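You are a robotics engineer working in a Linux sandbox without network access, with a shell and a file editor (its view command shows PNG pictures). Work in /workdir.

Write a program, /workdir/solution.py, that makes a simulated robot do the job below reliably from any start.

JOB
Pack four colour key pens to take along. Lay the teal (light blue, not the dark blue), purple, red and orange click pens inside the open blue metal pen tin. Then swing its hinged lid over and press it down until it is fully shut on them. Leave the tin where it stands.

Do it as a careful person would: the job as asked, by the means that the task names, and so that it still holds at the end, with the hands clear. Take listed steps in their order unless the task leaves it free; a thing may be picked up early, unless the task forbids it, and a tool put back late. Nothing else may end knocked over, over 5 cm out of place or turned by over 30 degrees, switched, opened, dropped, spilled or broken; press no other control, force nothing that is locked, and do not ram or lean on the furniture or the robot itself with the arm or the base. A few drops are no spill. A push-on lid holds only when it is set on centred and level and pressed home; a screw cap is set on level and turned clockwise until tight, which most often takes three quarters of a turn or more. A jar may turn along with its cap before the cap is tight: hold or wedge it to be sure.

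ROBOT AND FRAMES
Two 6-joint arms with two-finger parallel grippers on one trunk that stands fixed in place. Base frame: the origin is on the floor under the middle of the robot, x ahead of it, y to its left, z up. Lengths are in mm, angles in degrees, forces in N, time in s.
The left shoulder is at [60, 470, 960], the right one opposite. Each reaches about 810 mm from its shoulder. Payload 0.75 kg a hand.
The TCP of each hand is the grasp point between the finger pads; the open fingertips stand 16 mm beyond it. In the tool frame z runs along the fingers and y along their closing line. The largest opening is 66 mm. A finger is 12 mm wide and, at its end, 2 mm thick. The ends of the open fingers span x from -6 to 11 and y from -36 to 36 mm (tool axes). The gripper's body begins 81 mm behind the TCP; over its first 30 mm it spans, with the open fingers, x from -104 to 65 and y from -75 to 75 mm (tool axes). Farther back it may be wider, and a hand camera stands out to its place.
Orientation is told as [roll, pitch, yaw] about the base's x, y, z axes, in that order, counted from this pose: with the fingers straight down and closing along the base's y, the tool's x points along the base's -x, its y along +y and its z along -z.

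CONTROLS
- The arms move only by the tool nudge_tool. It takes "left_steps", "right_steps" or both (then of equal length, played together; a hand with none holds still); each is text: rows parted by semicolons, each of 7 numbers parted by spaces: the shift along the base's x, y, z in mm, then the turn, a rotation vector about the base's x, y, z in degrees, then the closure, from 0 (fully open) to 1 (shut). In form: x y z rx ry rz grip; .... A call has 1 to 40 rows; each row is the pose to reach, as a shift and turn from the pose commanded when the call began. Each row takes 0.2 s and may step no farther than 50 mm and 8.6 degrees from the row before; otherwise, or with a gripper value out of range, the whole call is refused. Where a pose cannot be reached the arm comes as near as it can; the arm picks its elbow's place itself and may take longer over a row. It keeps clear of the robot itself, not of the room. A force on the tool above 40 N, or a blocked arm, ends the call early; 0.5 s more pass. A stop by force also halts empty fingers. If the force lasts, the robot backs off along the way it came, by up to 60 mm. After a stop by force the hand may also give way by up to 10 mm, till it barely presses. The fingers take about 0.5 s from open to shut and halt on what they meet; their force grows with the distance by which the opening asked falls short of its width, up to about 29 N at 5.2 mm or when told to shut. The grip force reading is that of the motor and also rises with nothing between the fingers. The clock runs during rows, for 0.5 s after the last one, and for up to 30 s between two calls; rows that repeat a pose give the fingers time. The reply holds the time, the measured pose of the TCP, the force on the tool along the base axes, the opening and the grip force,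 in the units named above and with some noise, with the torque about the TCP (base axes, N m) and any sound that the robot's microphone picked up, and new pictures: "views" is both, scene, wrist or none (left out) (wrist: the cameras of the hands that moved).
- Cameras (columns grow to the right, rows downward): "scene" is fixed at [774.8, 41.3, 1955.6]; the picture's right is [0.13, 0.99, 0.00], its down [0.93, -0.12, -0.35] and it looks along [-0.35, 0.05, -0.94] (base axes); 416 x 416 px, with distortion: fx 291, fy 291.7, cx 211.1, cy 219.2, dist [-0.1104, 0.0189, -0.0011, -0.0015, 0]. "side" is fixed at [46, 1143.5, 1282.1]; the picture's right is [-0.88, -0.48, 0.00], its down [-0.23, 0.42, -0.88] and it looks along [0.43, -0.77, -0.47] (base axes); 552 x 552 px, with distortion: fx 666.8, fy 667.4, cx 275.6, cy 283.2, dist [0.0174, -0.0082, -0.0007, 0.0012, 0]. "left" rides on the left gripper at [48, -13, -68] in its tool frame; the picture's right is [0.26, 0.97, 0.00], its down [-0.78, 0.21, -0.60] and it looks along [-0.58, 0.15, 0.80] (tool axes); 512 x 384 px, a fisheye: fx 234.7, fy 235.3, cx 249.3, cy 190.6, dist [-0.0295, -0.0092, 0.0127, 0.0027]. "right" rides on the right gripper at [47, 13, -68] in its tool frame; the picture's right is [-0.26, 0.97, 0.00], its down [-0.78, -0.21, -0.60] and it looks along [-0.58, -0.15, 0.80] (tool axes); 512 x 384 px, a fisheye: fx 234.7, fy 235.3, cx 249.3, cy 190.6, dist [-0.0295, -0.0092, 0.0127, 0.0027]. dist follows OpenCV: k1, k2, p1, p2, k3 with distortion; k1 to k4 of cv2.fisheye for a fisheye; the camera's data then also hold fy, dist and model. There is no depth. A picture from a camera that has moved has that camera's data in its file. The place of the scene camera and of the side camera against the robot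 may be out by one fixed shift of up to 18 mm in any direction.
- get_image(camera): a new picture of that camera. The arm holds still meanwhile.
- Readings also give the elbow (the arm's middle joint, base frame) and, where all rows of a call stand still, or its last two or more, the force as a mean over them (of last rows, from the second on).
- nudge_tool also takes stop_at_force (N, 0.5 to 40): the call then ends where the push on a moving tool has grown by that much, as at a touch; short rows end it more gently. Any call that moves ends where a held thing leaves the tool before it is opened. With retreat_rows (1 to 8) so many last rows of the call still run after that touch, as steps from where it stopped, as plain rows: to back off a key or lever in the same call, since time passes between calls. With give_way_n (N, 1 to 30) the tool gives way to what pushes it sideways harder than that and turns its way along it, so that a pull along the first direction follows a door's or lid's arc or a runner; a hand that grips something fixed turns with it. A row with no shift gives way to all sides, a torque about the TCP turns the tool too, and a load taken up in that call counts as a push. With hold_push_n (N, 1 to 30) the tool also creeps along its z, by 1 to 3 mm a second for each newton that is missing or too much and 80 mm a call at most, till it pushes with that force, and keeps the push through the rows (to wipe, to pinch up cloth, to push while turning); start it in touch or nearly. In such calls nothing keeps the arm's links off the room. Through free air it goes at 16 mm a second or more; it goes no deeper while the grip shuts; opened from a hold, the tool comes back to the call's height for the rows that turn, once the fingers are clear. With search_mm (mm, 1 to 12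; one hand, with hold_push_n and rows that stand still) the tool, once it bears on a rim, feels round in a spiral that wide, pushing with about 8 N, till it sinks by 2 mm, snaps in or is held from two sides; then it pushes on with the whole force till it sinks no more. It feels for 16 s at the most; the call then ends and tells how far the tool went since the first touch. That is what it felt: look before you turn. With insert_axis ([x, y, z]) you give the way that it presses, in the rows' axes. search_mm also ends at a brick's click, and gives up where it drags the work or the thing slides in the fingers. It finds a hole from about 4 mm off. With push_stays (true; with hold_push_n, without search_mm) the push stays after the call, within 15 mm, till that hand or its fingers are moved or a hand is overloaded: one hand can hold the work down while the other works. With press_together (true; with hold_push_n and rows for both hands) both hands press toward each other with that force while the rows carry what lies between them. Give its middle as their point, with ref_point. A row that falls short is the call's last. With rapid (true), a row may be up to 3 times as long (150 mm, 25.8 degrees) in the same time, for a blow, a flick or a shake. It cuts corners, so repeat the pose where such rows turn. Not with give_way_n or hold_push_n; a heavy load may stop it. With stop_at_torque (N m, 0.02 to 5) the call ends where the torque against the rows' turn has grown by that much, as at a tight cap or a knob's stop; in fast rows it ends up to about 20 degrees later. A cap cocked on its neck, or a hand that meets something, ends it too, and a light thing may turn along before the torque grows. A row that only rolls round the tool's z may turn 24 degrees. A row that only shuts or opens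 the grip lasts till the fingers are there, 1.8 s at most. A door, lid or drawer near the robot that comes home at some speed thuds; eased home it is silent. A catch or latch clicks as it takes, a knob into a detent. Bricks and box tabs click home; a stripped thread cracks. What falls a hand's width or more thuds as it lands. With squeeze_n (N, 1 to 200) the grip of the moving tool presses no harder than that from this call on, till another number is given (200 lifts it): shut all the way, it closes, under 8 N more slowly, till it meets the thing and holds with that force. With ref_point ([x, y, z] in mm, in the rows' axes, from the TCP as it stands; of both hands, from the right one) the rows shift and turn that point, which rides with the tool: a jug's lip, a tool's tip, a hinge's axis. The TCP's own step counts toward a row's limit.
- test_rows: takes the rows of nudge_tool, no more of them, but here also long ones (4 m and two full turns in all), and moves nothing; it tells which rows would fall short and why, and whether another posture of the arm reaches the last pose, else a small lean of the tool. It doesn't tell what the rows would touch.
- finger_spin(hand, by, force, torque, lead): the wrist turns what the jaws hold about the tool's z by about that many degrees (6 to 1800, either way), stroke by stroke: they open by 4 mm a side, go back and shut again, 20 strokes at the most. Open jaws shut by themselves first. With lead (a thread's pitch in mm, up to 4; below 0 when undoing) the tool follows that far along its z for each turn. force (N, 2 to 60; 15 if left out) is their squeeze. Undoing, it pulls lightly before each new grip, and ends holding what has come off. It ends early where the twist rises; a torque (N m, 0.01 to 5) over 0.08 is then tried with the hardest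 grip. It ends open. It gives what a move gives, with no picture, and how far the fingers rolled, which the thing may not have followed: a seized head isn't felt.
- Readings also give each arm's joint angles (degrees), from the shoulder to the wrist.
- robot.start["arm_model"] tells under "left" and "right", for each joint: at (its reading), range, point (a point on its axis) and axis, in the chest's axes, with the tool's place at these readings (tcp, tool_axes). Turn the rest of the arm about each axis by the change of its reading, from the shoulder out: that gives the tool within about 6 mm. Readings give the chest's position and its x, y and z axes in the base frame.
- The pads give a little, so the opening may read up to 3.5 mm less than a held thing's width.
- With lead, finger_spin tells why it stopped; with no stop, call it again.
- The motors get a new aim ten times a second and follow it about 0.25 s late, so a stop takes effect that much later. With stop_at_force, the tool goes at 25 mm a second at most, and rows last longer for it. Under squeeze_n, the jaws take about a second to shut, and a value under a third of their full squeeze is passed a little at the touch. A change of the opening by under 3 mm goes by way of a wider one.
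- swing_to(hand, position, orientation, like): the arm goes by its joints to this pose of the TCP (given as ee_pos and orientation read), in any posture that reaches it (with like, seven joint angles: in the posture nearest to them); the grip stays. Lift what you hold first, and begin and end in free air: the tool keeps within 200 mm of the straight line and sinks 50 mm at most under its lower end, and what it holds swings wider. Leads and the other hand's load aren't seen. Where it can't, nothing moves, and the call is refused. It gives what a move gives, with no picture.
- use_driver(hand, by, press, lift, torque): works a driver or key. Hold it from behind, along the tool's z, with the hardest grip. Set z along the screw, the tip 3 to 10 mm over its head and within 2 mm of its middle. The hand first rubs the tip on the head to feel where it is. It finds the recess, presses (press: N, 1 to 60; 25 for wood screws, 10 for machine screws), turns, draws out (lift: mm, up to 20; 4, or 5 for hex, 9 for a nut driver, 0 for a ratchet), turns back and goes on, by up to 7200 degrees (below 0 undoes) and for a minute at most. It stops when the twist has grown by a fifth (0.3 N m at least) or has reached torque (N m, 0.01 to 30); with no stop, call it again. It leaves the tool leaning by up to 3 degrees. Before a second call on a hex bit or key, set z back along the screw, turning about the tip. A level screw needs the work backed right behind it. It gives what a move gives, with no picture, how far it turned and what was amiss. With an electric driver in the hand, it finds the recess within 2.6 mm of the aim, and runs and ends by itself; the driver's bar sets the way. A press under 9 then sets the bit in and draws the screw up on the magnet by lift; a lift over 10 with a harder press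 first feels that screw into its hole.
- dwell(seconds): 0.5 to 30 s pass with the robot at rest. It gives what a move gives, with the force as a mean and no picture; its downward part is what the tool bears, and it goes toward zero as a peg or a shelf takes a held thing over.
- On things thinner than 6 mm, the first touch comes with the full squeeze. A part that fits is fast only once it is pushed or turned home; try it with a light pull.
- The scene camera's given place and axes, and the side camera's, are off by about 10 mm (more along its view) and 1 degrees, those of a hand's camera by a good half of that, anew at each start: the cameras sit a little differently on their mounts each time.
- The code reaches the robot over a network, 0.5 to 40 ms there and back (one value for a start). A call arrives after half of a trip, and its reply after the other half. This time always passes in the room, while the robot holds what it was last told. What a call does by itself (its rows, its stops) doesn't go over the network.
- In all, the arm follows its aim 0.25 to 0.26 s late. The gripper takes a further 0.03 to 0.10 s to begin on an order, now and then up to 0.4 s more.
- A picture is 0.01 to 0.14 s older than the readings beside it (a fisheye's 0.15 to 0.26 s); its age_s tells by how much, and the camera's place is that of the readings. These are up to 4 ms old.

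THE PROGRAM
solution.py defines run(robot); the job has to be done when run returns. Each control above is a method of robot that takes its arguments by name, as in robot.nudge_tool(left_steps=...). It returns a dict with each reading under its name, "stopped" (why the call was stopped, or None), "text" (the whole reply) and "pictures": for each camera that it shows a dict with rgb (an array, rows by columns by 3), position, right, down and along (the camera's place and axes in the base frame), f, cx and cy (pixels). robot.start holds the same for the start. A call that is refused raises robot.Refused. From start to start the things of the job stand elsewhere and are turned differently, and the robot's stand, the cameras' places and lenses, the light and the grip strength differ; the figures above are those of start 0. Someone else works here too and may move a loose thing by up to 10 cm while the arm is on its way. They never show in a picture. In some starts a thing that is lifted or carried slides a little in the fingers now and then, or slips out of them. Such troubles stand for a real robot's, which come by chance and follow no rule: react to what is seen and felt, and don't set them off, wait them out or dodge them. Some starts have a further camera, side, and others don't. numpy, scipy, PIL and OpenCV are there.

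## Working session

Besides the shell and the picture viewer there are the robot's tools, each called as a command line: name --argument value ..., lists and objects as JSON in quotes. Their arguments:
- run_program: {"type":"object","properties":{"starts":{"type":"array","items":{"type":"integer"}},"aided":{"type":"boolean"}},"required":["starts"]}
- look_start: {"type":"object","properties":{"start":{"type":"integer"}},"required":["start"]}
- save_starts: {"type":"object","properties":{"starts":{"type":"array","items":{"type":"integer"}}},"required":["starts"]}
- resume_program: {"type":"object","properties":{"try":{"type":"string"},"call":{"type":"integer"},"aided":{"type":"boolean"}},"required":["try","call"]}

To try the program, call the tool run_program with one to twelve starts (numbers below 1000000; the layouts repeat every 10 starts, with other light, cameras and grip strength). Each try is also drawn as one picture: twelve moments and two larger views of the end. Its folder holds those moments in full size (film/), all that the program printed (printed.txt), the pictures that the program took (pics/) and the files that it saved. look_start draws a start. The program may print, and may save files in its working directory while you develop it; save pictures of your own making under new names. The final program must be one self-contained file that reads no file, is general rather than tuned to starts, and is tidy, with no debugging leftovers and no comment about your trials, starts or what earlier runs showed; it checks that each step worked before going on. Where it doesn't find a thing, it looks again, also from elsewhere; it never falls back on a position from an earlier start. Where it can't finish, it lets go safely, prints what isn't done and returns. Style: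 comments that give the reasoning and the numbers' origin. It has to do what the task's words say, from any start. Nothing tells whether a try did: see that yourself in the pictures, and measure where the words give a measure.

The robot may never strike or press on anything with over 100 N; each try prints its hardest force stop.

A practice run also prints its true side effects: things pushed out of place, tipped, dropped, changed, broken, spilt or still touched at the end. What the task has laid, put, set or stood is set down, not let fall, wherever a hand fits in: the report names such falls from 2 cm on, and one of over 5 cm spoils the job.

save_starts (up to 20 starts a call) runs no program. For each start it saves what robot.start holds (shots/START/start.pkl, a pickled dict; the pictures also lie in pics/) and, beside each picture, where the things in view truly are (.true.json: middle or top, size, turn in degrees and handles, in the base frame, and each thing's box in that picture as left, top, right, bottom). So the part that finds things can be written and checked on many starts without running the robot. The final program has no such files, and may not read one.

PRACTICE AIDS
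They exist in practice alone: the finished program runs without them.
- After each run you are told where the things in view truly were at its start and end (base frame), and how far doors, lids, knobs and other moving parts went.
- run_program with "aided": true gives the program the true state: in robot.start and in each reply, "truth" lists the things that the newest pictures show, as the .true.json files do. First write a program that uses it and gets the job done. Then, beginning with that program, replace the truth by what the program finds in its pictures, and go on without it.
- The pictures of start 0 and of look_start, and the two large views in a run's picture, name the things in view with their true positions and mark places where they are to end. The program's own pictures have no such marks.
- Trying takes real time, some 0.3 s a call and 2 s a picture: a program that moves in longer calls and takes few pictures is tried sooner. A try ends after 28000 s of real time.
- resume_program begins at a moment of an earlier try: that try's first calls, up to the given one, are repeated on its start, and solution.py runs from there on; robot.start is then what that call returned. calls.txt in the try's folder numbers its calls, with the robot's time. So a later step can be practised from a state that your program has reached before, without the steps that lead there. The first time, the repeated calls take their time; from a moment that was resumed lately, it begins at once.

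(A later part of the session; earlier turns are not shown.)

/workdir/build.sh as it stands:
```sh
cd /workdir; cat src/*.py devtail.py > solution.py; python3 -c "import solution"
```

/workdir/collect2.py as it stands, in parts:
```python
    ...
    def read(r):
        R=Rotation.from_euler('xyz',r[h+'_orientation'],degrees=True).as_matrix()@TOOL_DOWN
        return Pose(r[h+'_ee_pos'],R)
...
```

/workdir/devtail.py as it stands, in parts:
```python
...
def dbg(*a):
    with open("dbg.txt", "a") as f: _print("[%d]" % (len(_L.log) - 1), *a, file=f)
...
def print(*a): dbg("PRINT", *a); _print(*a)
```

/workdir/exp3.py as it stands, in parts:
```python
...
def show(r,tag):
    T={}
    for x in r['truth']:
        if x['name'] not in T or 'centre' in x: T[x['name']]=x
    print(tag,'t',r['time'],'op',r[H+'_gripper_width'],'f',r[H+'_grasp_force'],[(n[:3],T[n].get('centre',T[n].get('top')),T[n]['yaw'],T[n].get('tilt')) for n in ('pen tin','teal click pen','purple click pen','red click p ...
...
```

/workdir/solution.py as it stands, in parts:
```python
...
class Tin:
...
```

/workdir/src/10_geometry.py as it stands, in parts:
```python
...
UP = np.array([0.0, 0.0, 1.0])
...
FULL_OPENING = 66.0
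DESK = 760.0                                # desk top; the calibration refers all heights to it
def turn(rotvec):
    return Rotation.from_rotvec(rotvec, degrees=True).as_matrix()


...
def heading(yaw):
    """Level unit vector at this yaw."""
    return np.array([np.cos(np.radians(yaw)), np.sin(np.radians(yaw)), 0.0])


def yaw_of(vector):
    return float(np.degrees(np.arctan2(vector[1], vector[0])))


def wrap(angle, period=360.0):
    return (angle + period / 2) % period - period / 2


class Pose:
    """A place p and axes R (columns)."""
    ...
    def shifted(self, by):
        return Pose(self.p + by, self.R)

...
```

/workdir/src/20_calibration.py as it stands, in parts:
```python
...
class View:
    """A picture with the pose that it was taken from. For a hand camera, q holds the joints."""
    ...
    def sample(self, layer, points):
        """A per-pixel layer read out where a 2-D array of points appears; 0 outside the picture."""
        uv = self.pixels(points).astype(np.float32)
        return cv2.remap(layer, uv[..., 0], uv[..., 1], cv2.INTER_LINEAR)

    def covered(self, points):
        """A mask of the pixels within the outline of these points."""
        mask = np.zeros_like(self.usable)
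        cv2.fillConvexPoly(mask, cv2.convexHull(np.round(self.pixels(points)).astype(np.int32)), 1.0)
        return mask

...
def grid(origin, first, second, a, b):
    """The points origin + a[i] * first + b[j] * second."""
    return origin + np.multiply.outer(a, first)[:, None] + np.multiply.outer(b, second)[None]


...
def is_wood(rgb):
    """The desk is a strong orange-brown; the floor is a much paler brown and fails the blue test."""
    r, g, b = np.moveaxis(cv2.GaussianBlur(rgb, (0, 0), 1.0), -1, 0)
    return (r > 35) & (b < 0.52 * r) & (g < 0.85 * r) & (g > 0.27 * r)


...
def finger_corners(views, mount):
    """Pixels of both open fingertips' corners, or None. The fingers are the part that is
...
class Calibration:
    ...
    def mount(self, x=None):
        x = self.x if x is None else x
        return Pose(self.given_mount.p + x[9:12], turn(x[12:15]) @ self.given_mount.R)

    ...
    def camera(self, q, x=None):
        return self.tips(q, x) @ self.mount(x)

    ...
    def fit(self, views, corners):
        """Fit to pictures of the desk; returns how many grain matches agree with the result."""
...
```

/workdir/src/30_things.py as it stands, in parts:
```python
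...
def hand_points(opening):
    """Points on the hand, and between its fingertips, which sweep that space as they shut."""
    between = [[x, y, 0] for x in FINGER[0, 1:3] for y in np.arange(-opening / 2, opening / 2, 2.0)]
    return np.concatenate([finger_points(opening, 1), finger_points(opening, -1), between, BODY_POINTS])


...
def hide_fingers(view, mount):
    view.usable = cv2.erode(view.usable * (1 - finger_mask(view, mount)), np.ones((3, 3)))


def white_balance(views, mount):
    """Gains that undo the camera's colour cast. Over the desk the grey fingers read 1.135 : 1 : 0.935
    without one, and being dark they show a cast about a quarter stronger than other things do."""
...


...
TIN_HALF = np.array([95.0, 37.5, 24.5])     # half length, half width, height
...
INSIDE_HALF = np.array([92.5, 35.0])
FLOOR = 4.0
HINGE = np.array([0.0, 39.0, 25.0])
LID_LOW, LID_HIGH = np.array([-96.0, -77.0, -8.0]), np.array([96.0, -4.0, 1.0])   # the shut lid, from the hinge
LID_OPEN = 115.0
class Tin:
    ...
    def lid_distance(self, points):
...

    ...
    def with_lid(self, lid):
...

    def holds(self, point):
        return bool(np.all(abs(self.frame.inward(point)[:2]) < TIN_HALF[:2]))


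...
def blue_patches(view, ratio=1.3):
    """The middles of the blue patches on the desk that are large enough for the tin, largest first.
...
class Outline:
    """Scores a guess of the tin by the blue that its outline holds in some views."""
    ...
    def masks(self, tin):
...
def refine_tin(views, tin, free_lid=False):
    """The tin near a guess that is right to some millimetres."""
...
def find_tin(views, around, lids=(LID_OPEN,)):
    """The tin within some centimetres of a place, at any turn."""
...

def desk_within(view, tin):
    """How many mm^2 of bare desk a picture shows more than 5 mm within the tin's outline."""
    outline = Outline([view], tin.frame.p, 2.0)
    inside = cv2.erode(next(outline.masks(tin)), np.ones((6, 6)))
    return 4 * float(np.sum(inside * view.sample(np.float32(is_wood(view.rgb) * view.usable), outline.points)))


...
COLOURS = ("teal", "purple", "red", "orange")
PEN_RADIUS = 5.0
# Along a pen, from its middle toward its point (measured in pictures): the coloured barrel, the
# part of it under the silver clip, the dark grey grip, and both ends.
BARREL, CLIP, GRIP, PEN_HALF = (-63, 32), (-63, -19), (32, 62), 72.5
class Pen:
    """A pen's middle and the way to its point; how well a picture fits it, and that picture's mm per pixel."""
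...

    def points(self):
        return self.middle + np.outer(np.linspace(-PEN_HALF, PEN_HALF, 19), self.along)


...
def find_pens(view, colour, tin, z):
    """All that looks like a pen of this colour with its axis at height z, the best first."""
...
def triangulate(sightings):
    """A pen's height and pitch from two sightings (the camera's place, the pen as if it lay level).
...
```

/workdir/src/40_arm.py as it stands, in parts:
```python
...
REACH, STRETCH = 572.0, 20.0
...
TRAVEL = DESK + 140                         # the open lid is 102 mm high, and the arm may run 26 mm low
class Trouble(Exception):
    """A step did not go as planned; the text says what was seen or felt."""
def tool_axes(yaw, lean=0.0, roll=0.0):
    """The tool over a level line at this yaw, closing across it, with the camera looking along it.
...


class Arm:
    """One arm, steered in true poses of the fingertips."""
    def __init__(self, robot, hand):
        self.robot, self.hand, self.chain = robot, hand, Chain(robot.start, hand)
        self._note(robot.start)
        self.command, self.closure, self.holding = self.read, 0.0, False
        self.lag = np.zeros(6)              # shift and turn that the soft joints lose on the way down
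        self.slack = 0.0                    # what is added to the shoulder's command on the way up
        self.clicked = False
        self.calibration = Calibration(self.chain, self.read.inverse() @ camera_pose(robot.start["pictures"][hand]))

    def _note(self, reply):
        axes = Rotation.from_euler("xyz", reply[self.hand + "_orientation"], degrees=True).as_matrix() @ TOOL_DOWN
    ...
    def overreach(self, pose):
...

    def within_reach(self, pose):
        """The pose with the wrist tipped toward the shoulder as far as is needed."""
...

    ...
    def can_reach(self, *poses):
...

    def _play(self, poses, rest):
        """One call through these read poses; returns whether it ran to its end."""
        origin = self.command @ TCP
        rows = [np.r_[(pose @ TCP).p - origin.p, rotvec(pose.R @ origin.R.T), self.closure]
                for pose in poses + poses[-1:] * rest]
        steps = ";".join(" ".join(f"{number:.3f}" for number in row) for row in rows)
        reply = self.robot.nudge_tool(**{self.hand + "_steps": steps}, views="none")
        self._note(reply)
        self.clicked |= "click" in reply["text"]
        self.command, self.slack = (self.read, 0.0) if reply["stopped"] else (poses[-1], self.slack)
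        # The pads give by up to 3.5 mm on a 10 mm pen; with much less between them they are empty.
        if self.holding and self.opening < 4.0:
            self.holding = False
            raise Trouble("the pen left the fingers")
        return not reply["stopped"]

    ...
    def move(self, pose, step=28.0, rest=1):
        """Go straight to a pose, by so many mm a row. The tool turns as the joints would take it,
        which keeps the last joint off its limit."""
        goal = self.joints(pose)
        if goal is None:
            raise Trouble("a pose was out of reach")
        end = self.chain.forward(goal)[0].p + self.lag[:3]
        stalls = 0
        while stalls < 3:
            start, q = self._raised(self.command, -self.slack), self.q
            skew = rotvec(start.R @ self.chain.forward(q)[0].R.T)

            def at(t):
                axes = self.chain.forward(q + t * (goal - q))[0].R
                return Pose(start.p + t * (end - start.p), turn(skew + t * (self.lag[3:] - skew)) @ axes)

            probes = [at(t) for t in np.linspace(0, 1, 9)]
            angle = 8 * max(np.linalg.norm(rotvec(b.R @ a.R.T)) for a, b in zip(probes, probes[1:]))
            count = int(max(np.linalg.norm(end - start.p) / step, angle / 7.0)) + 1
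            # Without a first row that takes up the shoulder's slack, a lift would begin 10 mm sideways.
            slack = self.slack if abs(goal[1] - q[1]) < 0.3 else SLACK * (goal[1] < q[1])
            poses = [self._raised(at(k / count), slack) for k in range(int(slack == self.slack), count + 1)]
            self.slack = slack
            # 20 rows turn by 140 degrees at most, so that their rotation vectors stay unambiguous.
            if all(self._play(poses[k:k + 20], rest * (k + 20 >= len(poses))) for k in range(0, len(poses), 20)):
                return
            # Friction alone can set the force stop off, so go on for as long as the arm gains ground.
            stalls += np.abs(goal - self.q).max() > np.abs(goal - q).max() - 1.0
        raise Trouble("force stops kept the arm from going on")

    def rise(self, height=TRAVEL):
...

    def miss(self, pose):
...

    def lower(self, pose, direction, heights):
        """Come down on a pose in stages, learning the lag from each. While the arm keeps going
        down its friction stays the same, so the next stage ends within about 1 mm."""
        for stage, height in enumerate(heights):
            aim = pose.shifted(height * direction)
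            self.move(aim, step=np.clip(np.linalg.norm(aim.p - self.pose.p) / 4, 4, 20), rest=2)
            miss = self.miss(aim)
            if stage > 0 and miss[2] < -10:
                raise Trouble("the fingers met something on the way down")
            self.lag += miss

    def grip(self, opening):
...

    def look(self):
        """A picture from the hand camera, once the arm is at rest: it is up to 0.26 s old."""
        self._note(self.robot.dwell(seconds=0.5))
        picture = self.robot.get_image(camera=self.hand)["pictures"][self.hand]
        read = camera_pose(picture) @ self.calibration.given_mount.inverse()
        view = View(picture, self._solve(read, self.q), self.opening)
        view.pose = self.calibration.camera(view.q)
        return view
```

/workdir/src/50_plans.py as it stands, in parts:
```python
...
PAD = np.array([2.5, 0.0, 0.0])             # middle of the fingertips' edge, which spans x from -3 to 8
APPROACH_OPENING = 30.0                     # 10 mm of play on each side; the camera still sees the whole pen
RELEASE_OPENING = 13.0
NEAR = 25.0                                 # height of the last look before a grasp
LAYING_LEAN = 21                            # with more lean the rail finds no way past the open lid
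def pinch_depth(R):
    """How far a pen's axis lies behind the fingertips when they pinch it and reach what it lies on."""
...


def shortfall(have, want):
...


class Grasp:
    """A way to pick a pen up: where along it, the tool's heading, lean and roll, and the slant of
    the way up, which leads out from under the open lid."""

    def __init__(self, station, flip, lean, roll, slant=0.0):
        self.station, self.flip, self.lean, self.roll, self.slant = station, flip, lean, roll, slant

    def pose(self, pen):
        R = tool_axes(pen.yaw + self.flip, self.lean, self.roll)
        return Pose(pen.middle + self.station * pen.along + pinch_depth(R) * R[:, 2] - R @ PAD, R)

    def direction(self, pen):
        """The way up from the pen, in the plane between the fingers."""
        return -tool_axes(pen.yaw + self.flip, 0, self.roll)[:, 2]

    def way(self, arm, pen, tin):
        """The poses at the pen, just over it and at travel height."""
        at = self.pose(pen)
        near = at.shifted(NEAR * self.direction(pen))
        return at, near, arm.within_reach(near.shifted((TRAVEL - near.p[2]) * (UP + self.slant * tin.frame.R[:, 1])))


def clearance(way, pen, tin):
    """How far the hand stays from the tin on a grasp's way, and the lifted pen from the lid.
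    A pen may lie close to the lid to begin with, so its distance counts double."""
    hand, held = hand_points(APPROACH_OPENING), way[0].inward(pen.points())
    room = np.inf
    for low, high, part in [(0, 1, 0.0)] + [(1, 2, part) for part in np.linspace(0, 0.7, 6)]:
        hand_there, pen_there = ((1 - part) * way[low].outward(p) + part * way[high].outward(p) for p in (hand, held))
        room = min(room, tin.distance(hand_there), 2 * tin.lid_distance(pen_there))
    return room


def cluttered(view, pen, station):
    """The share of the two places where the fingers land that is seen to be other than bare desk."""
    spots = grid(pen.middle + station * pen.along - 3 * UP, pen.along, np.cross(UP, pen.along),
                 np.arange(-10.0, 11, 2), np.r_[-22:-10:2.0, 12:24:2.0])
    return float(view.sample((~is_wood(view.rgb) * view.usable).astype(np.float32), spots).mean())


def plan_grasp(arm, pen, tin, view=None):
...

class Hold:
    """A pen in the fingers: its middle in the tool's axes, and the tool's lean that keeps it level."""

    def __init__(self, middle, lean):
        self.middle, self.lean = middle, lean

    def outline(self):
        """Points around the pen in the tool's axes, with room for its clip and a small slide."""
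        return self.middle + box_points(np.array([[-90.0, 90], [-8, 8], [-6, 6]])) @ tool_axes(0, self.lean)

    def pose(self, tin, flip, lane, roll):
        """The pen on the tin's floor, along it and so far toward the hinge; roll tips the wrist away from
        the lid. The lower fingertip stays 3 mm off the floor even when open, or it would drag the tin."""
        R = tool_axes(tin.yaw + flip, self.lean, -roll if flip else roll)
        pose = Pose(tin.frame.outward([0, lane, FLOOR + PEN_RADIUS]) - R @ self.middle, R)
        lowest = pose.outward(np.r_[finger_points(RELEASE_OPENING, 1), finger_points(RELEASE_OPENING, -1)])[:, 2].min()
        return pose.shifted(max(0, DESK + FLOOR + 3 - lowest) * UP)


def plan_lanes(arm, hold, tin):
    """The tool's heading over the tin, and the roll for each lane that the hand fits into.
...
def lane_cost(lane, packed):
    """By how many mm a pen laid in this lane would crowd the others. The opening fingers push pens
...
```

```bash
cd /workdir && mkdir -p bak/src_v3 && cp src/*.py bak/src_v3/ && cat > src/00_header.py <<'EOF'
"""Pack the teal, purple, red and orange click pens into the blue tin and shut its lid.

The arm on the tin's side does the whole job, guided by its hand camera. It first calibrates itself
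on the desk's grain, since its readings are some degrees off. It then pinches each pen with the
fingertips, lays it on a free strip of the tin's floor and looks whether it lies there. At last it
pushes the lid over from behind and presses it home. Lengths are in mm, angles in degrees.
"""
EOF
python3 - <<'EOF'
import re
p='src/40_arm.py';s=open(p).read()
s=s.replace('''        self.slack = 0.0                    # what is added to the shoulder's command on the way up
        self.clicked = False
''','''        self.slack = 0.0                    # what is added to the shoulder's command on the way up
        self.descending = False             # whether the lag was learnt in the move just made
        self.clicked = False
        self.gains = np.ones(3, np.float32)  # the hand camera's white balance
''')
s=s.replace('''        reply = self.robot.nudge_tool(**{self.hand + "_steps": steps}, views="none")
''','''        try:
            reply = self.robot.nudge_tool(**{self.hand + "_steps": steps}, views="none")
        except self.robot.Refused as refusal:
            raise Trouble(f"a move was refused ({refusal})") from refusal
''')
s=s.replace('''        stalls = 0
        while stalls < 3:''','''        self.descending, stalls = False, 0
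        while stalls < 3:''')
s=s.replace('''        for stage, height in enumerate(heights):
            aim = pose.shifted(height * direction)
''','''        for height in heights:
            aim, lag_known = pose.shifted(height * direction), self.descending
''')
s=s.replace('''            if stage > 0 and miss[2] < -10:
                raise Trouble("the fingers met something on the way down")
            self.lag += miss
''','''            if lag_known and miss[2] < -10:
                raise Trouble("the fingers met something on the way down")
            self.lag, self.descending = self.lag + miss, True
''')
s=s.replace('''        view.pose = self.calibration.camera(view.q)
        return view
''','''        view.pose, view.rgb = self.calibration.camera(view.q), view.rgb * self.gains
        return view
''')
open(p,'w').write(s)

p='src/30_things.py';s=open(p).read()
s=s.replace('''    def holds(self, point):
        return bool(np.all(abs(self.frame.inward(point)[:2]) < TIN_HALF[:2]))
''','''    def holds(self, points, margin=0.0):
        """Whether the points lie within its walls as seen from above."""
        return bool(np.all(abs(self.frame.inward(points)[..., :2]) < INSIDE_HALF + margin))
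''')
s=s.replace('''    def points(self):
        return self.middle + np.outer(np.linspace(-PEN_HALF, PEN_HALF, 19), self.along)
''','''    def points(self, count=19):
        return self.middle + np.outer(np.linspace(-PEN_HALF, PEN_HALF, count), self.along)
''')
s=s.replace('''def desk_within(view, tin):
    """How many mm^2 of bare desk a picture shows more than 5 mm within the tin's outline."""
    outline = Outline([view], tin.frame.p, 2.0)
    inside = cv2.erode(next(outline.masks(tin)), np.ones((6, 6)))
    return 4 * float(np.sum(inside * view.sample(np.float32(is_wood(view.rgb) * view.usable), outline.points)))
''','''def tin_has_moved(view, tin):
    """Whether a picture shows bare desk more than 5 mm within the tin's outline. The orange pen can
    pass for 1300 mm^2 of desk; a sideways shift of 20 mm bares twice as much."""
    outline = Outline([view], tin.frame.p, 2.0)
    inside = cv2.erode(next(outline.masks(tin)), np.ones((6, 6)))
    bare = view.sample(np.float32(is_wood(view.rgb) * view.usable), outline.points)
    dbg("  desk within", 4 * np.sum(inside * bare))
    return outline.cell ** 2 * np.sum(inside * bare) > 1800
''')
s=s.replace('''PEN_RADIUS = 5.0
''','''PEN_RADIUS = 5.0
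ON_DESK, ON_FLOOR = DESK + PEN_RADIUS, DESK + FLOOR + PEN_RADIUS    # a lying pen's axis, outside the tin and in it
''')
open(p,'w').write(s)

p='src/50_plans.py';s=open(p).read()
a=s.index('class Grasp:');b=s.index('class Hold:')
s=s[:a]+'''class Grasp:
    """A way to pick a pen up: where along it, the tool's heading, lean and roll against the pen, the
    opening, and the slant of the way up, which leads out from under the open lid."""

    def __init__(self, station, flip, lean, roll, opening, slant=0.0):
        self.station, self.flip, self.lean, self.roll = station, flip, lean, roll
        self.opening, self.slant = opening, slant

    def pose(self, pen):
        against = tool_axes(self.flip, self.lean, self.roll)
        point, R = pen.middle + self.station * pen.along, pen.axes @ against
        # A raised pen has no desk under it to stop the fingers, and its height is only known to 3 mm.
        depth = pinch_depth(against) + np.clip(point[2] - ON_FLOOR, 0, 3)
        return Pose(point + depth * R[:, 2] - R @ PAD, R)

    def direction(self, pen):
        """The way up from the pen, in the plane between the fingers."""
        return -tool_axes(pen.yaw + self.flip, 0, self.roll)[:, 2]

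    def way(self, arm, pen, tin):
        """The poses at the pen, just over it and at travel height."""
        at = self.pose(pen)
        near = at.shifted(NEAR * self.direction(pen))
        return at, near, arm.within_reach(near.shifted((TRAVEL - near.p[2]) * (UP + self.slant * tin.frame.R[:, 1])))


def clearance(way, pen, tin):
    """How far the hand stays from the tin on its way up from a grasp, and the lifted pen from the lid.
    A pen may lie close to the lid to begin with, so its distance counts double."""
    hand, held = hand_points(APPROACH_OPENING), way[0].inward(pen.points())
    room = np.inf
    for part in np.linspace(0, 0.7, 6):
        hand_there, pen_there = ((1 - part) * way[1].outward(p) + part * way[2].outward(p) for p in (hand, held))
        room = min(room, tin.distance(hand_there), 2 * tin.lid_distance(pen_there))
    return room


def cluttered(view, pen, station):
    """The share of the two places where the fingers land that is seen to be other than bare desk.
    Where the pen is raised by 13 mm or more, the fingertips stay over any neighbour."""
    point = pen.middle + station * pen.along
    spots = grid(point - 3 * UP, pen.along, heading(pen.yaw + 90), np.arange(-10.0, 11, 2), np.r_[-22:-10:2.0, 12:24:2.0])
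    share = view.sample(np.float32(~is_wood(view.rgb) * view.usable), spots).mean()
    return float(share * np.interp(point[2] - ON_FLOOR, [5, 13], [1, 0]))


def plan_grasp(arm, pen, tin, view):
    """The best grasp within reach, or None, and its cost. One unit of cost is a grasp 35 mm off the
    pen's balance or one on the clip, 22 degrees of lean, 13 of roll, or 13 mm of room instead of 16."""
    places = {}
    for station in range(-47, 46, 10):
        cost, clutter = ((station - 3) / 35) ** 2 + 0.7 * (station < CLIP[1] + 8), cluttered(view, pen, station)
        places[station, APPROACH_OPENING] = cost + 10 * clutter
        places[station, NARROW_OPENING] = cost + 3 + 3 * clutter
    # With the camera on the shoulder's side, the last joint is near the middle of its range.
    outward = yaw_of(pen.middle - arm.chain.shoulder)
    flips = {flip: 0.2 * (wrap(pen.yaw + flip - outward) / 180) ** 2 for flip in (0, 180)}
    options = [(places[station, opening] + flips[flip] + (lean / 22) ** 2 + 2 * (abs(lean) > LAYING_LEAN) + (roll / 13) ** 2,
                station, flip, lean, roll, opening)
               for station, opening in places for flip in flips for lean in range(-28, 29, 7) for roll in range(-24, 25, 4)]
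    hands = {opening: hand_points(opening) for opening in (APPROACH_OPENING, NARROW_OPENING)}
    best, least = None, np.inf
    for cost, *numbers in sorted(options):
        if cost >= least:
            break
        at = Grasp(*numbers).pose(pen)
        stretch, room = max(arm.overreach(at), 0) / STRETCH, tin.distance(at.outward(hands[numbers[-1]]))
        if stretch > 1 or cost + 4 * stretch + 30 * shortfall(room, 16) >= least:
            continue
        for slant in (0.0, 0.3, 0.6):
            grasp = Grasp(*numbers, slant)
            way = grasp.way(arm, pen, tin)
            total = cost + 4 * stretch + slant + 30 * shortfall(min(room, clearance(way, pen, tin)), 16)
            if total < least and arm.can_reach(way[0], way[2]):
                best, least = grasp, total
    return best, least


'''+s[b:]
s=s.replace('''RELEASE_OPENING = 13.0
''','''NARROW_OPENING = 14.0                       # the fingertips wedge in between a pen and one that touches it
RELEASE_OPENING = 13.0                      # frees the pen and pushes its neighbours as little as can be
''')
open(p,'w').write(s)
EOF
cat > src/60_job.py <<'EOF'


# ---------------------------------------------------------------- the job

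# Poses for the first round of pictures: distance from the shoulder's axis, bearing from the tin
# (away from the robot's middle), height over the desk, outward tilt and spin. They cover what the
# arm can reach and turn every joint, so that the calibration can tell the joints' offsets apart.
SURVEY = [(430, 0, 225, -10, 0), (430, 25, 225, -15, 0), (370, 45, 215, -15, 0), (470, 30, 175, 0, 70),
          (600, 15, 175, 20, 140), (600, 0, 165, 20, 60), (470, 15, 175, 0, -70), (520, -10, 185, -5, -20)]
LID_HOLDS = 75.0                            # under about this angle the lid falls to by its own weight
LID_UPRIGHT = 92.0
# Share of a pen's pattern that a picture must show. Other things score up to about 0.5, so a pen
# needs more where it comes as a surprise than where it is expected and may be partly hidden.
SURE, LIKELY = 0.6, 0.4


class Job:
    def __init__(self, robot):
        self.robot, self.arm, self.side, self.tin = robot, None, 0, None
        self.pens = {}                      # colour: where that pen was last seen or laid
        self.packed = {}                    # colour: the two ends of a pen that lies in the tin, in its axes
        self.hold = self.way = None         # how the last pen was grasped, and the poses that led there
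        self.exit = ()                      # poses that lead from here back to travel height

    # ------------------------------------------------------------ looking

    def see(self):
        view = self.arm.look()
        hide_fingers(view, self.arm.calibration.mount())
        if self.arm.holding:
            view.usable *= 1 - view.covered(self.arm.pose.outward(self.hold.outline()))
        return view

    def look_at(self, point, yaw, height=TRAVEL):
        """A picture with the point 12 degrees ahead of the tool's axis, where the fingers hide nothing."""
        arm = self.arm
        if abs(wrap(yaw - yaw_of(point - arm.chain.shoulder))) > 140:
            yaw += 180
        pose = Pose([point[0], point[1], height], tool_axes(yaw, 6))
        for _ in range(3):
            pose = arm.within_reach(pose)
            eye, ray = (pose @ arm.calibration.mount()).p, pose.R @ turn([0, -12, 0])[:, 2]
            pose = pose.shifted((point - eye - ray * (point[2] - eye[2]) / ray[2]) * [1, 1, 0])
        if not arm.holding:
            arm.closure = 0.0
        arm.move(arm.within_reach(pose), rest=3)
        return self.see()

    def facing(self, yaw, point):
        """Of a line's two headings, the one that points away from the shoulder."""
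        return yaw + 180 * (abs(wrap(yaw - yaw_of(point - self.arm.chain.shoulder))) > 90)

    def glimpse_tin(self, arms):
        """The tin's place to some centimetres, from the first camera that shows it within reach."""
        pictures = self.robot.start["pictures"]
        for drawn_back, blueness in ((False, 1.3), (True, 1.3), (False, 1.12)):
            if drawn_back:
                # A hand may be hiding it; from higher up the hand cameras also see more.
                for arm in arms.values():
                    arm.move(arm.pose.shifted([-80, 0, 60]), rest=3)
                pictures = {name: self.robot.get_image(camera=name)["pictures"][name] for name in pictures}
            for name in sorted(pictures, key=("scene", "side", "left", "right").index):
                for middle in blue_patches(View(pictures[name]), blueness):
                    if middle[0] > 150 and np.linalg.norm((middle - arms[np.sign(middle[1])].chain.shoulder)[:2]) < 800:
                        return middle
        raise Trouble("no camera shows the tin")

    def calibrate(self, around):
        """Calibrate the arm on a round of pictures, and return them. Some 2000 patches of grain
        agree with a good result; with under a quarter of that, the round is made again further out."""
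        arm = self.arm
        for further in (0, 12):
            views = []
            for distance, bearing, height, tilt, spin in SURVEY:
                yaw = yaw_of(around - arm.chain.shoulder) + self.side * (bearing + further)
                place = arm.chain.shoulder * [1, 1, 0] + distance * heading(yaw) + (DESK + height) * UP
                arm.move(Pose(place, turn(yaw * UP) @ turn([0, -tilt, 0]) @ tool_axes(self.side * spin)), rest=3)
                views.append(arm.look())
            gains = white_balance(views, arm.calibration.given_mount)
            arm.gains *= gains
            for view in views:
                view.rgb *= gains
            agreeing = arm.calibration.fit(views, finger_corners(views, arm.calibration.given_mount))
            dbg("calibration", agreeing, "gains", 100 * gains)
            if agreeing > 500:
                return views
            arm.calibration.x[:] = 0
        raise Trouble("the pictures of the desk did not agree with each other")

    def survey(self):
        """Choose the arm on the tin's side, calibrate it, and find the tin and the pens."""
        arms = {1: Arm(self.robot, "left"), -1: Arm(self.robot, "right")}
        around = self.glimpse_tin(arms)
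        self.side = np.sign(around[1])
        self.arm = arms[self.side]
        views = self.calibrate(around)
        for view in views:
            hide_fingers(view, self.arm.calibration.mount())
        self.tin = find_tin(views, around)
        dbg("survey tin", self.tin.numbers, self.tin.agreement)
        for colour in COLOURS:
            seen = [pen for pen in (self.spot(view, colour) for view in views) if pen]
            if seen:
                self.pens[colour] = max(seen, key=lambda pen: pen.quality - 0.1 * pen.pixel)

    def spot(self, view, colour, expected=None, within=30):
        """The pen of this colour, anywhere on the desk or close to where it is expected; else None."""
        for pen in find_pens(view, colour, self.tin, expected.middle[2] if expected else ON_DESK):
            if not expected:
                return pen if pen.quality > SURE else None
            if pen.quality > LIKELY and np.linalg.norm(pen.middle - expected.middle) < within and pen.along @ expected.along > 0.9:
                return pen
        return None

    def sight_tin(self, view):
        """Bring the tin's place and its lid's angle up to date; False if the picture does not show it.
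        The right outline agrees to about 0.97, one that is 2 cm off to about 0.6."""
        tin = refine_tin([view], self.tin, free_lid=True)
        if tin.agreement < 0.9:
            others = [find_tin([view], patch, (LID_OPEN, LID_UPRIGHT, 0)) for patch in blue_patches(view)[:2]]
            tin = max([tin] + others, key=lambda tin: tin.agreement)
        dbg("  tin", tin.numbers - self.tin.numbers, "%.2f" % tin.agreement)
        if tin.agreement > 0.7:
            self.tin = refine_tin([view], tin.with_lid(LID_OPEN)) if tin.lid > LID_OPEN - 4 else tin
        return tin.agreement > 0.7

    def look_at_tin(self):
        """A picture from right over the tin, which may have been moved. A held pen is turned askew,
        since it would otherwise hide a whole wall."""
        skew = 35 if self.arm.holding else 0
        for attempt in range(5):
            before = self.tin
            yaw = self.facing(before.yaw, before.frame.p)
            yaw += skew * np.sign(wrap(yaw_of(before.frame.p - self.arm.chain.shoulder) - yaw))
            view = self.look_at(before.frame.outward([0, 0, 15]), yaw, TRAVEL + (20 if attempt < 2 else 110))
            if not self.sight_tin(view):
                skew += 45
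            elif np.linalg.norm(self.tin.frame.p - before.frame.p) < 20 and abs(wrap(self.tin.yaw - before.yaw)) < 15:
                return view
        raise Trouble("the tin was not seen")

    def inspect(self):
        """Note which pens lie in the tin. One that ends close to a wall may rest on the rim, so it
        only counts after a closer look. One that is hidden keeps the place where it was last seen."""
        view = self.look_at_tin()
        for colour in COLOURS:
            pens = [pen for pen in find_pens(view, colour, self.tin, ON_FLOOR) if pen.quality > SURE][:1]
            for pen in pens:
                dbg("   ", colour, self.tin.frame.inward(pen.points(2))[:, :2].ravel(), "q %.2f" % pen.quality)
                self.pens[colour] = pen
                if self.tin.holds(pen.points(2), 4 if self.packed.pop(colour, None) is not None else [-3, 0]):
                    self.packed[colour] = self.tin.frame.inward(pen.points(2))

    def sightings(self, colour):
        """Where a pen was last seen, then what a search of the desk shows, the nearest places first."""
        foot = self.arm.chain.shoulder * [1, 1, 0] + DESK * UP
        places = [(foot + distance * heading(self.side * bearing), self.side * bearing + spin)
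                  for distance, spin in ((360, 0), (600, 70)) for bearing in (-15, 15, 45, 70)]
        places.append((self.tin.frame.outward([0, 90, 0]), self.tin.yaw - 90))
        last = self.pens.get(colour)
        if last:
            yield last
            places.sort(key=lambda place: np.linalg.norm(place[0] - last.middle))
            places.insert(0, (last.middle, last.yaw + 90))
        for point, yaw in places:
            dbg("  searching", point)
            yield self.spot(self.look_at(point, yaw, TRAVEL + 80), colour)

    def locate(self, colour):
        """The pen as seen from right over it, and that picture; None if it is nowhere to be seen."""
        for guess in self.sightings(colour):
            for _ in range(3):
                if guess:
                    view = self.look_at(guess.middle, self.facing(guess.yaw, guess.middle))
                    pen = self.spot(view, colour, Pen(np.r_[guess.middle[:2], ON_DESK], guess.yaw))
                    if pen:
                        return pen, view
                    guess = self.spot(view, colour)
        return None, None

    def measure(self, colour, pen):
        """The pen with its height and pitch, from pictures taken 70 mm to either side. They give these
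        to about 2 mm and 1.5 degrees, so a pen that comes out nearly flat is taken as flat."""
        yaw = self.facing(pen.yaw, pen.middle)
        views = [self.look_at(pen.middle + offset * heading(yaw + 90), yaw) for offset in (-70, 70)]
        for _ in range(2):
            seen = [self.spot(view, colour, pen) for view in views]
            if all(seen):
                pen = triangulate([(view.pose.p, sighting) for view, sighting in zip(views, seen)])
            dbg("  measured", [s and "%.2f" % s.quality for s in seen], pen.middle, "%.1f %.1f" % (pen.yaw, pen.pitch))
        lying = ON_FLOOR if self.tin.holds(pen.middle) else ON_DESK
        return Pen(np.r_[pen.middle[:2], lying], pen.yaw) if pen.middle[2] < lying + 5 and abs(pen.pitch) < 4 else pen

    # ------------------------------------------------------------ pens

    def come_near(self):
        _, near, over = self.way
        self.arm.move(over)
        self.exit = near, over
        self.arm.lower(near, (over.p - near.p) / (over.p[2] - near.p[2]), (35, 0))

    def withdraw(self):
        """Up to travel height: slowly at first, and by the planned way, since the lid may overhang."""
        for pose, step in zip(self.exit, (8, 20)):
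            if pose.p[2] > self.arm.pose.p[2] + 8:
                self.arm.move(pose, step)
        self.exit = ()
        self.arm.rise()

    def pick(self, colour, pen, grasp):
        arm = self.arm
        self.way = grasp.way(arm, pen, self.tin)
        arm.closure = 1 - APPROACH_OPENING / FULL_OPENING
        self.come_near()
        seen = self.spot(self.see(), colour, pen, within=12)
        if seen:
            dbg("  near", seen.middle - pen.middle, "%.1f q %.2f" % (wrap(seen.yaw - pen.yaw), seen.quality))
        if not seen or abs(wrap(seen.yaw - pen.yaw)) > 8:
            raise Trouble("the pen was no longer where it had been seen")
        pen = Pen(seen.middle, seen.yaw, pen.pitch)
        self.way = grasp.way(arm, pen, self.tin)
        at, self.exit = self.way[0], self.way[1:]
        arm.closure = 1 - grasp.opening / FULL_OPENING
        arm.lower(at, grasp.direction(pen), (10,))
        # Aiming 1 mm too deep makes sure that the fingertips reach the desk, well past the pen's axis.
        arm.move(at.shifted(-grasp.direction(pen)), step=4, rest=2)
        arm.grip(0)
        dbg("  shut", arm.opening, at.R.T @ arm.miss(at)[:3])
        if not 4 < arm.opening < 14:
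            arm.grip(max(grasp.opening, arm.opening + 4))
            raise Trouble("the fingers did not close on one pen")
        # The fingers centre the pen between them, so only their miss along it remains.
        self.hold = Hold(at.inward(pen.middle + (pen.along @ arm.miss(at)[:3]) * pen.along), grasp.lean)
        arm.holding = True
        self.withdraw()

    def bring_down(self, watchful):
        """Carry the held pen over its place in the tin and down to 12 mm above it; returns that place."""
        arm = self.arm
        self.look_at_tin()
        for _ in range(2):
            if LID_HOLDS < self.tin.lid < LID_OPEN:
                self.open_lid()
                self.look_at_tin()
        flip, lanes = plan_lanes(arm, self.hold, self.tin)
        lane = min(lanes, key=lambda lane: lane_cost(lane, self.packed))
        dbg("  lane", lane, lanes[lane], (min(lanes), max(lanes)), "room %.1f" % lane_cost(lane, self.packed))
        pose = self.hold.pose(self.tin, flip, lane, lanes[lane])
        arm.move(arm.within_reach(pose.shifted((TRAVEL - pose.p[2]) * UP)))
        arm.lower(pose, UP, (70, 42))
        if watchful and tin_has_moved(self.see(), self.tin):
            raise Trouble("the tin was no longer where it had been seen")
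        arm.lower(pose, UP, (26, 12))
        return pose

    def lay(self, colour):
        arm = self.arm
        for attempt in range(3):
            try:
                pose = self.bring_down(watchful=attempt == 0)
                break
            except Trouble as trouble:
                if not arm.holding or attempt == 2:
                    raise
                print(f"{colour} pen: {trouble}; coming in again")
                arm.rise()
        for height in (5, 0):
            arm.move(pose.shifted(height * UP), step=3, rest=2)
            dbg("  down", height, self.tin.frame.R.T @ arm.miss(pose.shifted(height * UP))[:3])
            if arm.miss(pose.shifted(height * UP))[2] < -2.5:
                # It rests on other pens. They would be squeezed out sideways if it went on pressing.
                arm.move(arm.pose)
                break
        arm.grip(RELEASE_OPENING)
        self.pens[colour] = self.hold.pen(pose)
        arm.move(pose.shifted(35 * UP), step=5)
        arm.rise()

    def pack_pen(self, colour, again):
        """One attempt at a pen. After a mishap, or at the tin, it may lie on something."""
        pen, view = self.locate(colour)
        if pen is None:
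            if colour in self.pens and self.tin.holds(self.pens[colour].points(2), 4):
                print(f"{colour} pen: it was last in the tin and is nowhere else, so the others hide it")
                self.packed[colour] = self.tin.frame.inward(self.pens[colour].points(2))
            elif self.tin.lid > LID_UPRIGHT + 10:
                self.raise_lid()
                self.pack_pen(colour, again)
            else:
                raise Trouble("the pen was not found")
            return
        if tin_has_moved(view, self.tin):
            self.look_at_tin()
        if again or any(self.tin.holds(point, 5) for point in pen.points()):
            pen = self.measure(colour, pen)
        self.pens[colour] = pen
        if pen.middle[2] == ON_FLOOR and self.tin.holds(pen.points(2), 4):
            self.packed[colour] = self.tin.frame.inward(pen.points(2))
            return
        grasp, cost = plan_grasp(self.arm, pen, self.tin, view)
        dbg(colour, pen.middle, "q %.2f" % pen.quality, grasp and list(vars(grasp).values()), "cost %.1f" % cost)
        # A cost of 9 means about 7 mm of room, which is little more than the lid's place is known to.
        if cost > 9 and self.tin.lid > LID_UPRIGHT + 10:
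            if plan_grasp(self.arm, pen, self.tin.with_lid(LID_UPRIGHT), view)[1] < cost - 3:
                self.raise_lid()
                self.pack_pen(colour, again)
                return
        if grasp is None:
            raise Trouble("no grasp reaches the pen")
        self.pick(colour, pen, grasp)
        self.lay(colour)

    def missing(self):
        return [colour for colour in COLOURS if colour not in self.packed]

    def pack(self):
        """The pens in their listed order. One that fails three times waits for the others, and gets three more."""
        attempts = dict.fromkeys(COLOURS, 0)
        self.inspect()
        while self.missing():
            if self.tin.lid < LID_HOLDS:
                raise Trouble("the lid has fallen to")
            colour = min(self.missing(), key=lambda colour: attempts[colour] // 3)
            if attempts[colour] == 6:
                raise Trouble("six attempts were in vain")
            try:
                self.pack_pen(colour, again=attempts[colour] > 0)
            except Trouble as trouble:
                print(f"{colour} pen: {trouble}")
                self.let_go()
            attempts[colour] += 1
            self.inspect()

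    def let_go(self):
        """Back to travel height with empty fingers. A pen that is still held goes back to where it lay."""
        self.withdraw()
        if self.arm.holding:
            self.come_near()
            self.arm.lower(self.way[0], UP, (10, 1))
            self.arm.grip(RELEASE_OPENING)
            self.withdraw()

    # ------------------------------------------------------------ the lid

    def lid_pose(self, angle, gap=0.0):
        """The fingertips' narrow sides so far off the lid's outer face, 62 mm from the hinge."""
        tin = self.tin
        yaw = self.facing(tin.yaw - 90, tin.frame.p)
        backward = heading(yaw) @ tin.frame.R[:, 1]
        # The fingers widen upward, so behind the open lid they lean away from it.
        R = tool_axes(yaw, backward * np.interp(angle, [60, 110], [0, 15]))
        point = tin.frame.outward(HINGE + turn([-angle, 0, 0]) @ [0, -62, LID_HIGH[2] + gap + 5.5 * np.sin(np.radians(angle))])
        return self.arm.within_reach(Pose(point - R @ PAD, R))

    def swing_lid(self, to):
        """Push the lid over from behind. The fingers stand apart, so that the tin does not turn."""
        arm, begin = self.arm, max(self.tin.lid, to)
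        start = self.lid_pose(begin, 24)
        arm.closure = 1 - 36 / FULL_OPENING
        arm.move(arm.within_reach(start.shifted((TRAVEL - start.p[2]) * UP)))
        arm.lower(start, UP, (25, 0))
        for angle in np.linspace(begin, to, int((begin - to) / 18) + 2):
            arm.move(self.lid_pose(angle), step=5)
        self.tin = self.tin.with_lid(to if to > LID_HOLDS else 0)

    def raise_lid(self):
        """Stand the lid upright, to get at what lies under its overhang."""
        self.swing_lid(LID_UPRIGHT)
        self.arm.move(self.lid_pose(LID_UPRIGHT, 15), step=5)
        self.arm.rise()
        self.look_at_tin()
        if not LID_HOLDS < self.tin.lid <= LID_UPRIGHT + 10:
            raise Trouble("the lid did not stay upright")

    def open_lid(self):
        """Push the lid back to its stop with the side of a finger, 75 mm over the desk."""
        arm, tin = self.arm, self.tin
        flip = 180 * (self.facing(tin.yaw, tin.frame.p) != tin.yaw)
        start, end = (self.hold.pose(tin, flip, y, 21).shifted(66 * UP) for y in (8, 57))
        arm.move(arm.within_reach(start.shifted((TRAVEL - start.p[2]) * UP)))
        arm.lower(start, UP, (25, 0))
        arm.move(arm.within_reach(end), step=4)
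        arm.move(start, step=10)
        arm.rise()
        self.tin = tin.with_lid(LID_OPEN)

    def press_lid(self):
        """Press ever harder, by about 2 N for each mm, until the lid is home; returns whether it is."""
        arm, shut = self.arm, self.lid_pose(0)
        arm.clicked = False
        arm.lower(shut, UP, (18, 10))
        # Pressing bends the soft arm outward, so the command draws in as it sinks.
        inward = -heading(yaw_of(shut.p - arm.chain.shoulder))
        for depth in (1, 4, 8, 14, 20):
            arm.move(shut.shifted(depth * (0.4 * inward - UP)), step=3, rest=2)
            dbg("  press", depth, self.tin.frame.R.T @ arm.miss(shut)[:3], arm.clicked)
            down = arm.miss(shut)[2] > -2.5
            if down and (arm.clicked or depth >= 8):
                break
        arm.move(shut.shifted(30 * UP), step=8)
        return down or arm.clicked

    def close(self):
        for _ in range(3):
            try:
                self.swing_lid(25)
                pressed = self.press_lid()
            except Trouble as trouble:
                print(f"lid: {trouble}")
                pressed = False
            self.arm.rise()
            self.look_at_tin()
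            # From above, the outline only tells a lid that is down from one that stands.
            if pressed and self.tin.lid < 45:
                return
        raise Trouble("the lid did not go home")


def run(robot):
    job = Job(robot)
    try:
        job.survey()
        job.pack()
        job.close()
        print("The four pens lie in the tin, and its lid is shut.")
    except (Trouble, np.linalg.LinAlgError) as trouble:
        print(f"Stopped: {trouble}. Not done:", ", ".join([f"the {colour} pen" for colour in job.missing()] + ["the lid"]))
        try:
            if job.arm:
                job.let_go()
        except Trouble as trouble:
            print(f"The hand could not be brought clear: {trouble}")
EOF
python3 - <<'EOF'
p='/workdir/src/50_plans.py';s=open(p).read()
s=s.replace('''    def pose(self, tin, flip, lane, roll):''','''    def pen(self, pose):
        """Where the pen lies when the tool has this pose."""
        return Pen(pose.outward(self.middle), yaw_of(pose.R @ tool_axes(0, self.lean)[0]) + self.flip)

    def pose(self, tin, flip, lane, roll):''')
s=s.replace('''    """A pen in the fingers: its middle in the tool's axes, and the tool's lean that keeps it level."""

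    def __init__(self, middle, lean):
        self.middle, self.lean = middle, lean
''','''    """A pen in the fingers: its middle in the tool's axes, and the tool's heading and lean against it."""

    def __init__(self, middle, flip, lean):
        self.middle, self.flip, self.lean = middle, flip, lean
''')
open(p,'w').write(s)
p='/workdir/src/60_job.py';s=open(p).read()
s=s.replace("* pen.along), grasp.lean)","* pen.along), grasp.flip, grasp.lean)")
open(p,'w').write(s)
EOF
sh build.sh && echo ok
```

```text
ok
```

```bash
cd /workdir && python3 - <<'EOF'
p='/workdir/src/60_job.py';s=open(p).read()
a=s.index('    def spot(self');b=s.index('    def sight_tin')
s=s[:a]+'''    def spot(self, view, colour, z=ON_DESK):
        """The pen of this colour, if the picture surely shows it."""
        pens = find_pens(view, colour, self.tin, z)
        return pens[0] if pens and pens[0].quality > SURE else None

    def confirm(self, view, colour, expected, within=30):
        """The pen of this colour, if the picture shows it close to where it is expected."""
        pens = find_pens(view, colour, self.tin, expected.middle[2])
        if pens and np.linalg.norm(pens[0].middle - expected.middle) < within and pens[0].along @ expected.along > 0.8:
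            return pens[0]
        return None

'''+s[b:]
s=s.replace('''# Share of a pen's pattern that a picture must show. Other things score up to about 0.5, so a pen
# needs more where it comes as a surprise than where it is expected and may be partly hidden.
SURE, LIKELY = 0.6, 0.4
''','''SURE = 0.6                                  # share of a pen's pattern; other things match up to about 0.5
''')
a=s.index('''            pens = [pen for pen in find_pens(view, colour, self.tin, ON_FLOOR)''');b=s.index('    def sightings')
s=s[:a]+'''            pen = self.spot(view, colour, ON_FLOOR)
            if pen:
                dbg("   ", colour, self.tin.frame.inward(pen.points(2))[:, :2].ravel(), "q %.2f" % pen.quality)
                self.note(colour, pen, inside=self.tin.holds(pen.points(2), 4 if colour in self.packed else [-3, 0]))

    def note(self, colour, pen, inside):
        self.pens[colour] = pen
        self.packed.pop(colour, None)
        if inside:
            self.packed[colour] = self.tin.frame.inward(pen.points(2))

'''+s[b:]
s=s.replace("pen = self.spot(view, colour, Pen(np.r_[guess.middle[:2], ON_DESK], guess.yaw))","pen = self.confirm(view, colour, Pen(np.r_[guess.middle[:2], ON_DESK], guess.yaw))")
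s=s.replace("seen = [self.spot(view, colour, pen) for view in views]","seen = [self.confirm(view, colour, pen) for view in views]")
s=s.replace("seen = self.spot(self.see(), colour, pen, within=12)","seen = self.confirm(self.see(), colour, pen, within=12)")
s=s.replace('''                self.packed[colour] = self.tin.frame.inward(self.pens[colour].points(2))
''','''                self.note(colour, self.pens[colour], inside=True)
''')
s=s.replace('''        self.pens[colour] = pen
        if pen.middle[2] == ON_FLOOR and self.tin.holds(pen.points(2), 4):
            self.packed[colour] = self.tin.frame.inward(pen.points(2))
            return
''','''        self.note(colour, pen, inside=pen.middle[2] == ON_FLOOR and self.tin.holds(pen.points(2), 4))
        if colour in self.packed:
            return
''')
open(p,'w').write(s)
EOF
cat >> devtail.py <<'EOF'
import os as _os
dbg0 = _os.getcwd()
_Job2 = Job
class Job(_Job2):
    """fault injection"""
    count = 0; done = ()
    def _drop(s):
        dbg("FAULT drop")
        s.robot.nudge_tool(**{s.arm.hand + "_steps": "0 0 0 0 0 0 0.7;0 0 0 0 0 0 0.7;0 0 0 0 0 0 0.7"}, views="none")
    def _fault(s):
        return FAULTS.pop(s.count, None) if FAULTS.get(s.count) else None
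    def pick(s, colour, pen, grasp):
        s.count += 1
        f = FAULTS.get(s.count)
        if f == "moved":
            dbg("FAULT moved"); pen = Pen(pen.middle + 40 * heading(pen.yaw + 90), pen.yaw + 20)
        _Job2.pick(s, colour, pen, grasp)
        if f == "desk": s._drop()
        if isinstance(f, (int, float)):
            dbg("FAULT slide", f); s.hold.middle = s.hold.middle + f * tool_axes(0, s.hold.lean)[0]
        if f == "cross":
            dbg("FAULT cross"); _pose = s.hold.pose
            def pose(tin, flip, lane, roll):
                return _pose(tin, flip + 0.0, lane, roll) if not s.crossing else (lambda p, R: Pose(p.p, R @ p.R))(_pose(tin, flip, 4, 9), turn(17 * UP))
            s.hold.pose = pose; s.crossing = False
    def look_at_tin(s):
        v = _Job2.look_at_tin(s)
        f = FAULTS.get(s.count)
        if s.arm.holding and s.count not in s.done:
            s.done += (s.count,)
            if f == "tin": s._drop()
            if f == "tinmoved":
                dbg("FAULT tin moved"); s.tin = Tin(*(s.tin.numbers + np.r_[-30 * s.tin.frame.R[:2, 1], 0, 0]))
            if f == "cross": s.crossing = True
        return v
    def locate(s, colour):
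        if FAULTS.get(s.count + 1) == "lost" and colour in s.pens:
            dbg("FAULT lost"); s.pens.pop(colour)
        return _Job2.locate(s, colour)
EOF
cat > build.sh <<'EOF'
cd /workdir; (cat src/*.py devtail.py; echo "FAULTS = {$1}") > solution.py; python3 -c "import solution"
EOF
sh build.sh && echo ok
```

```text
ok
```

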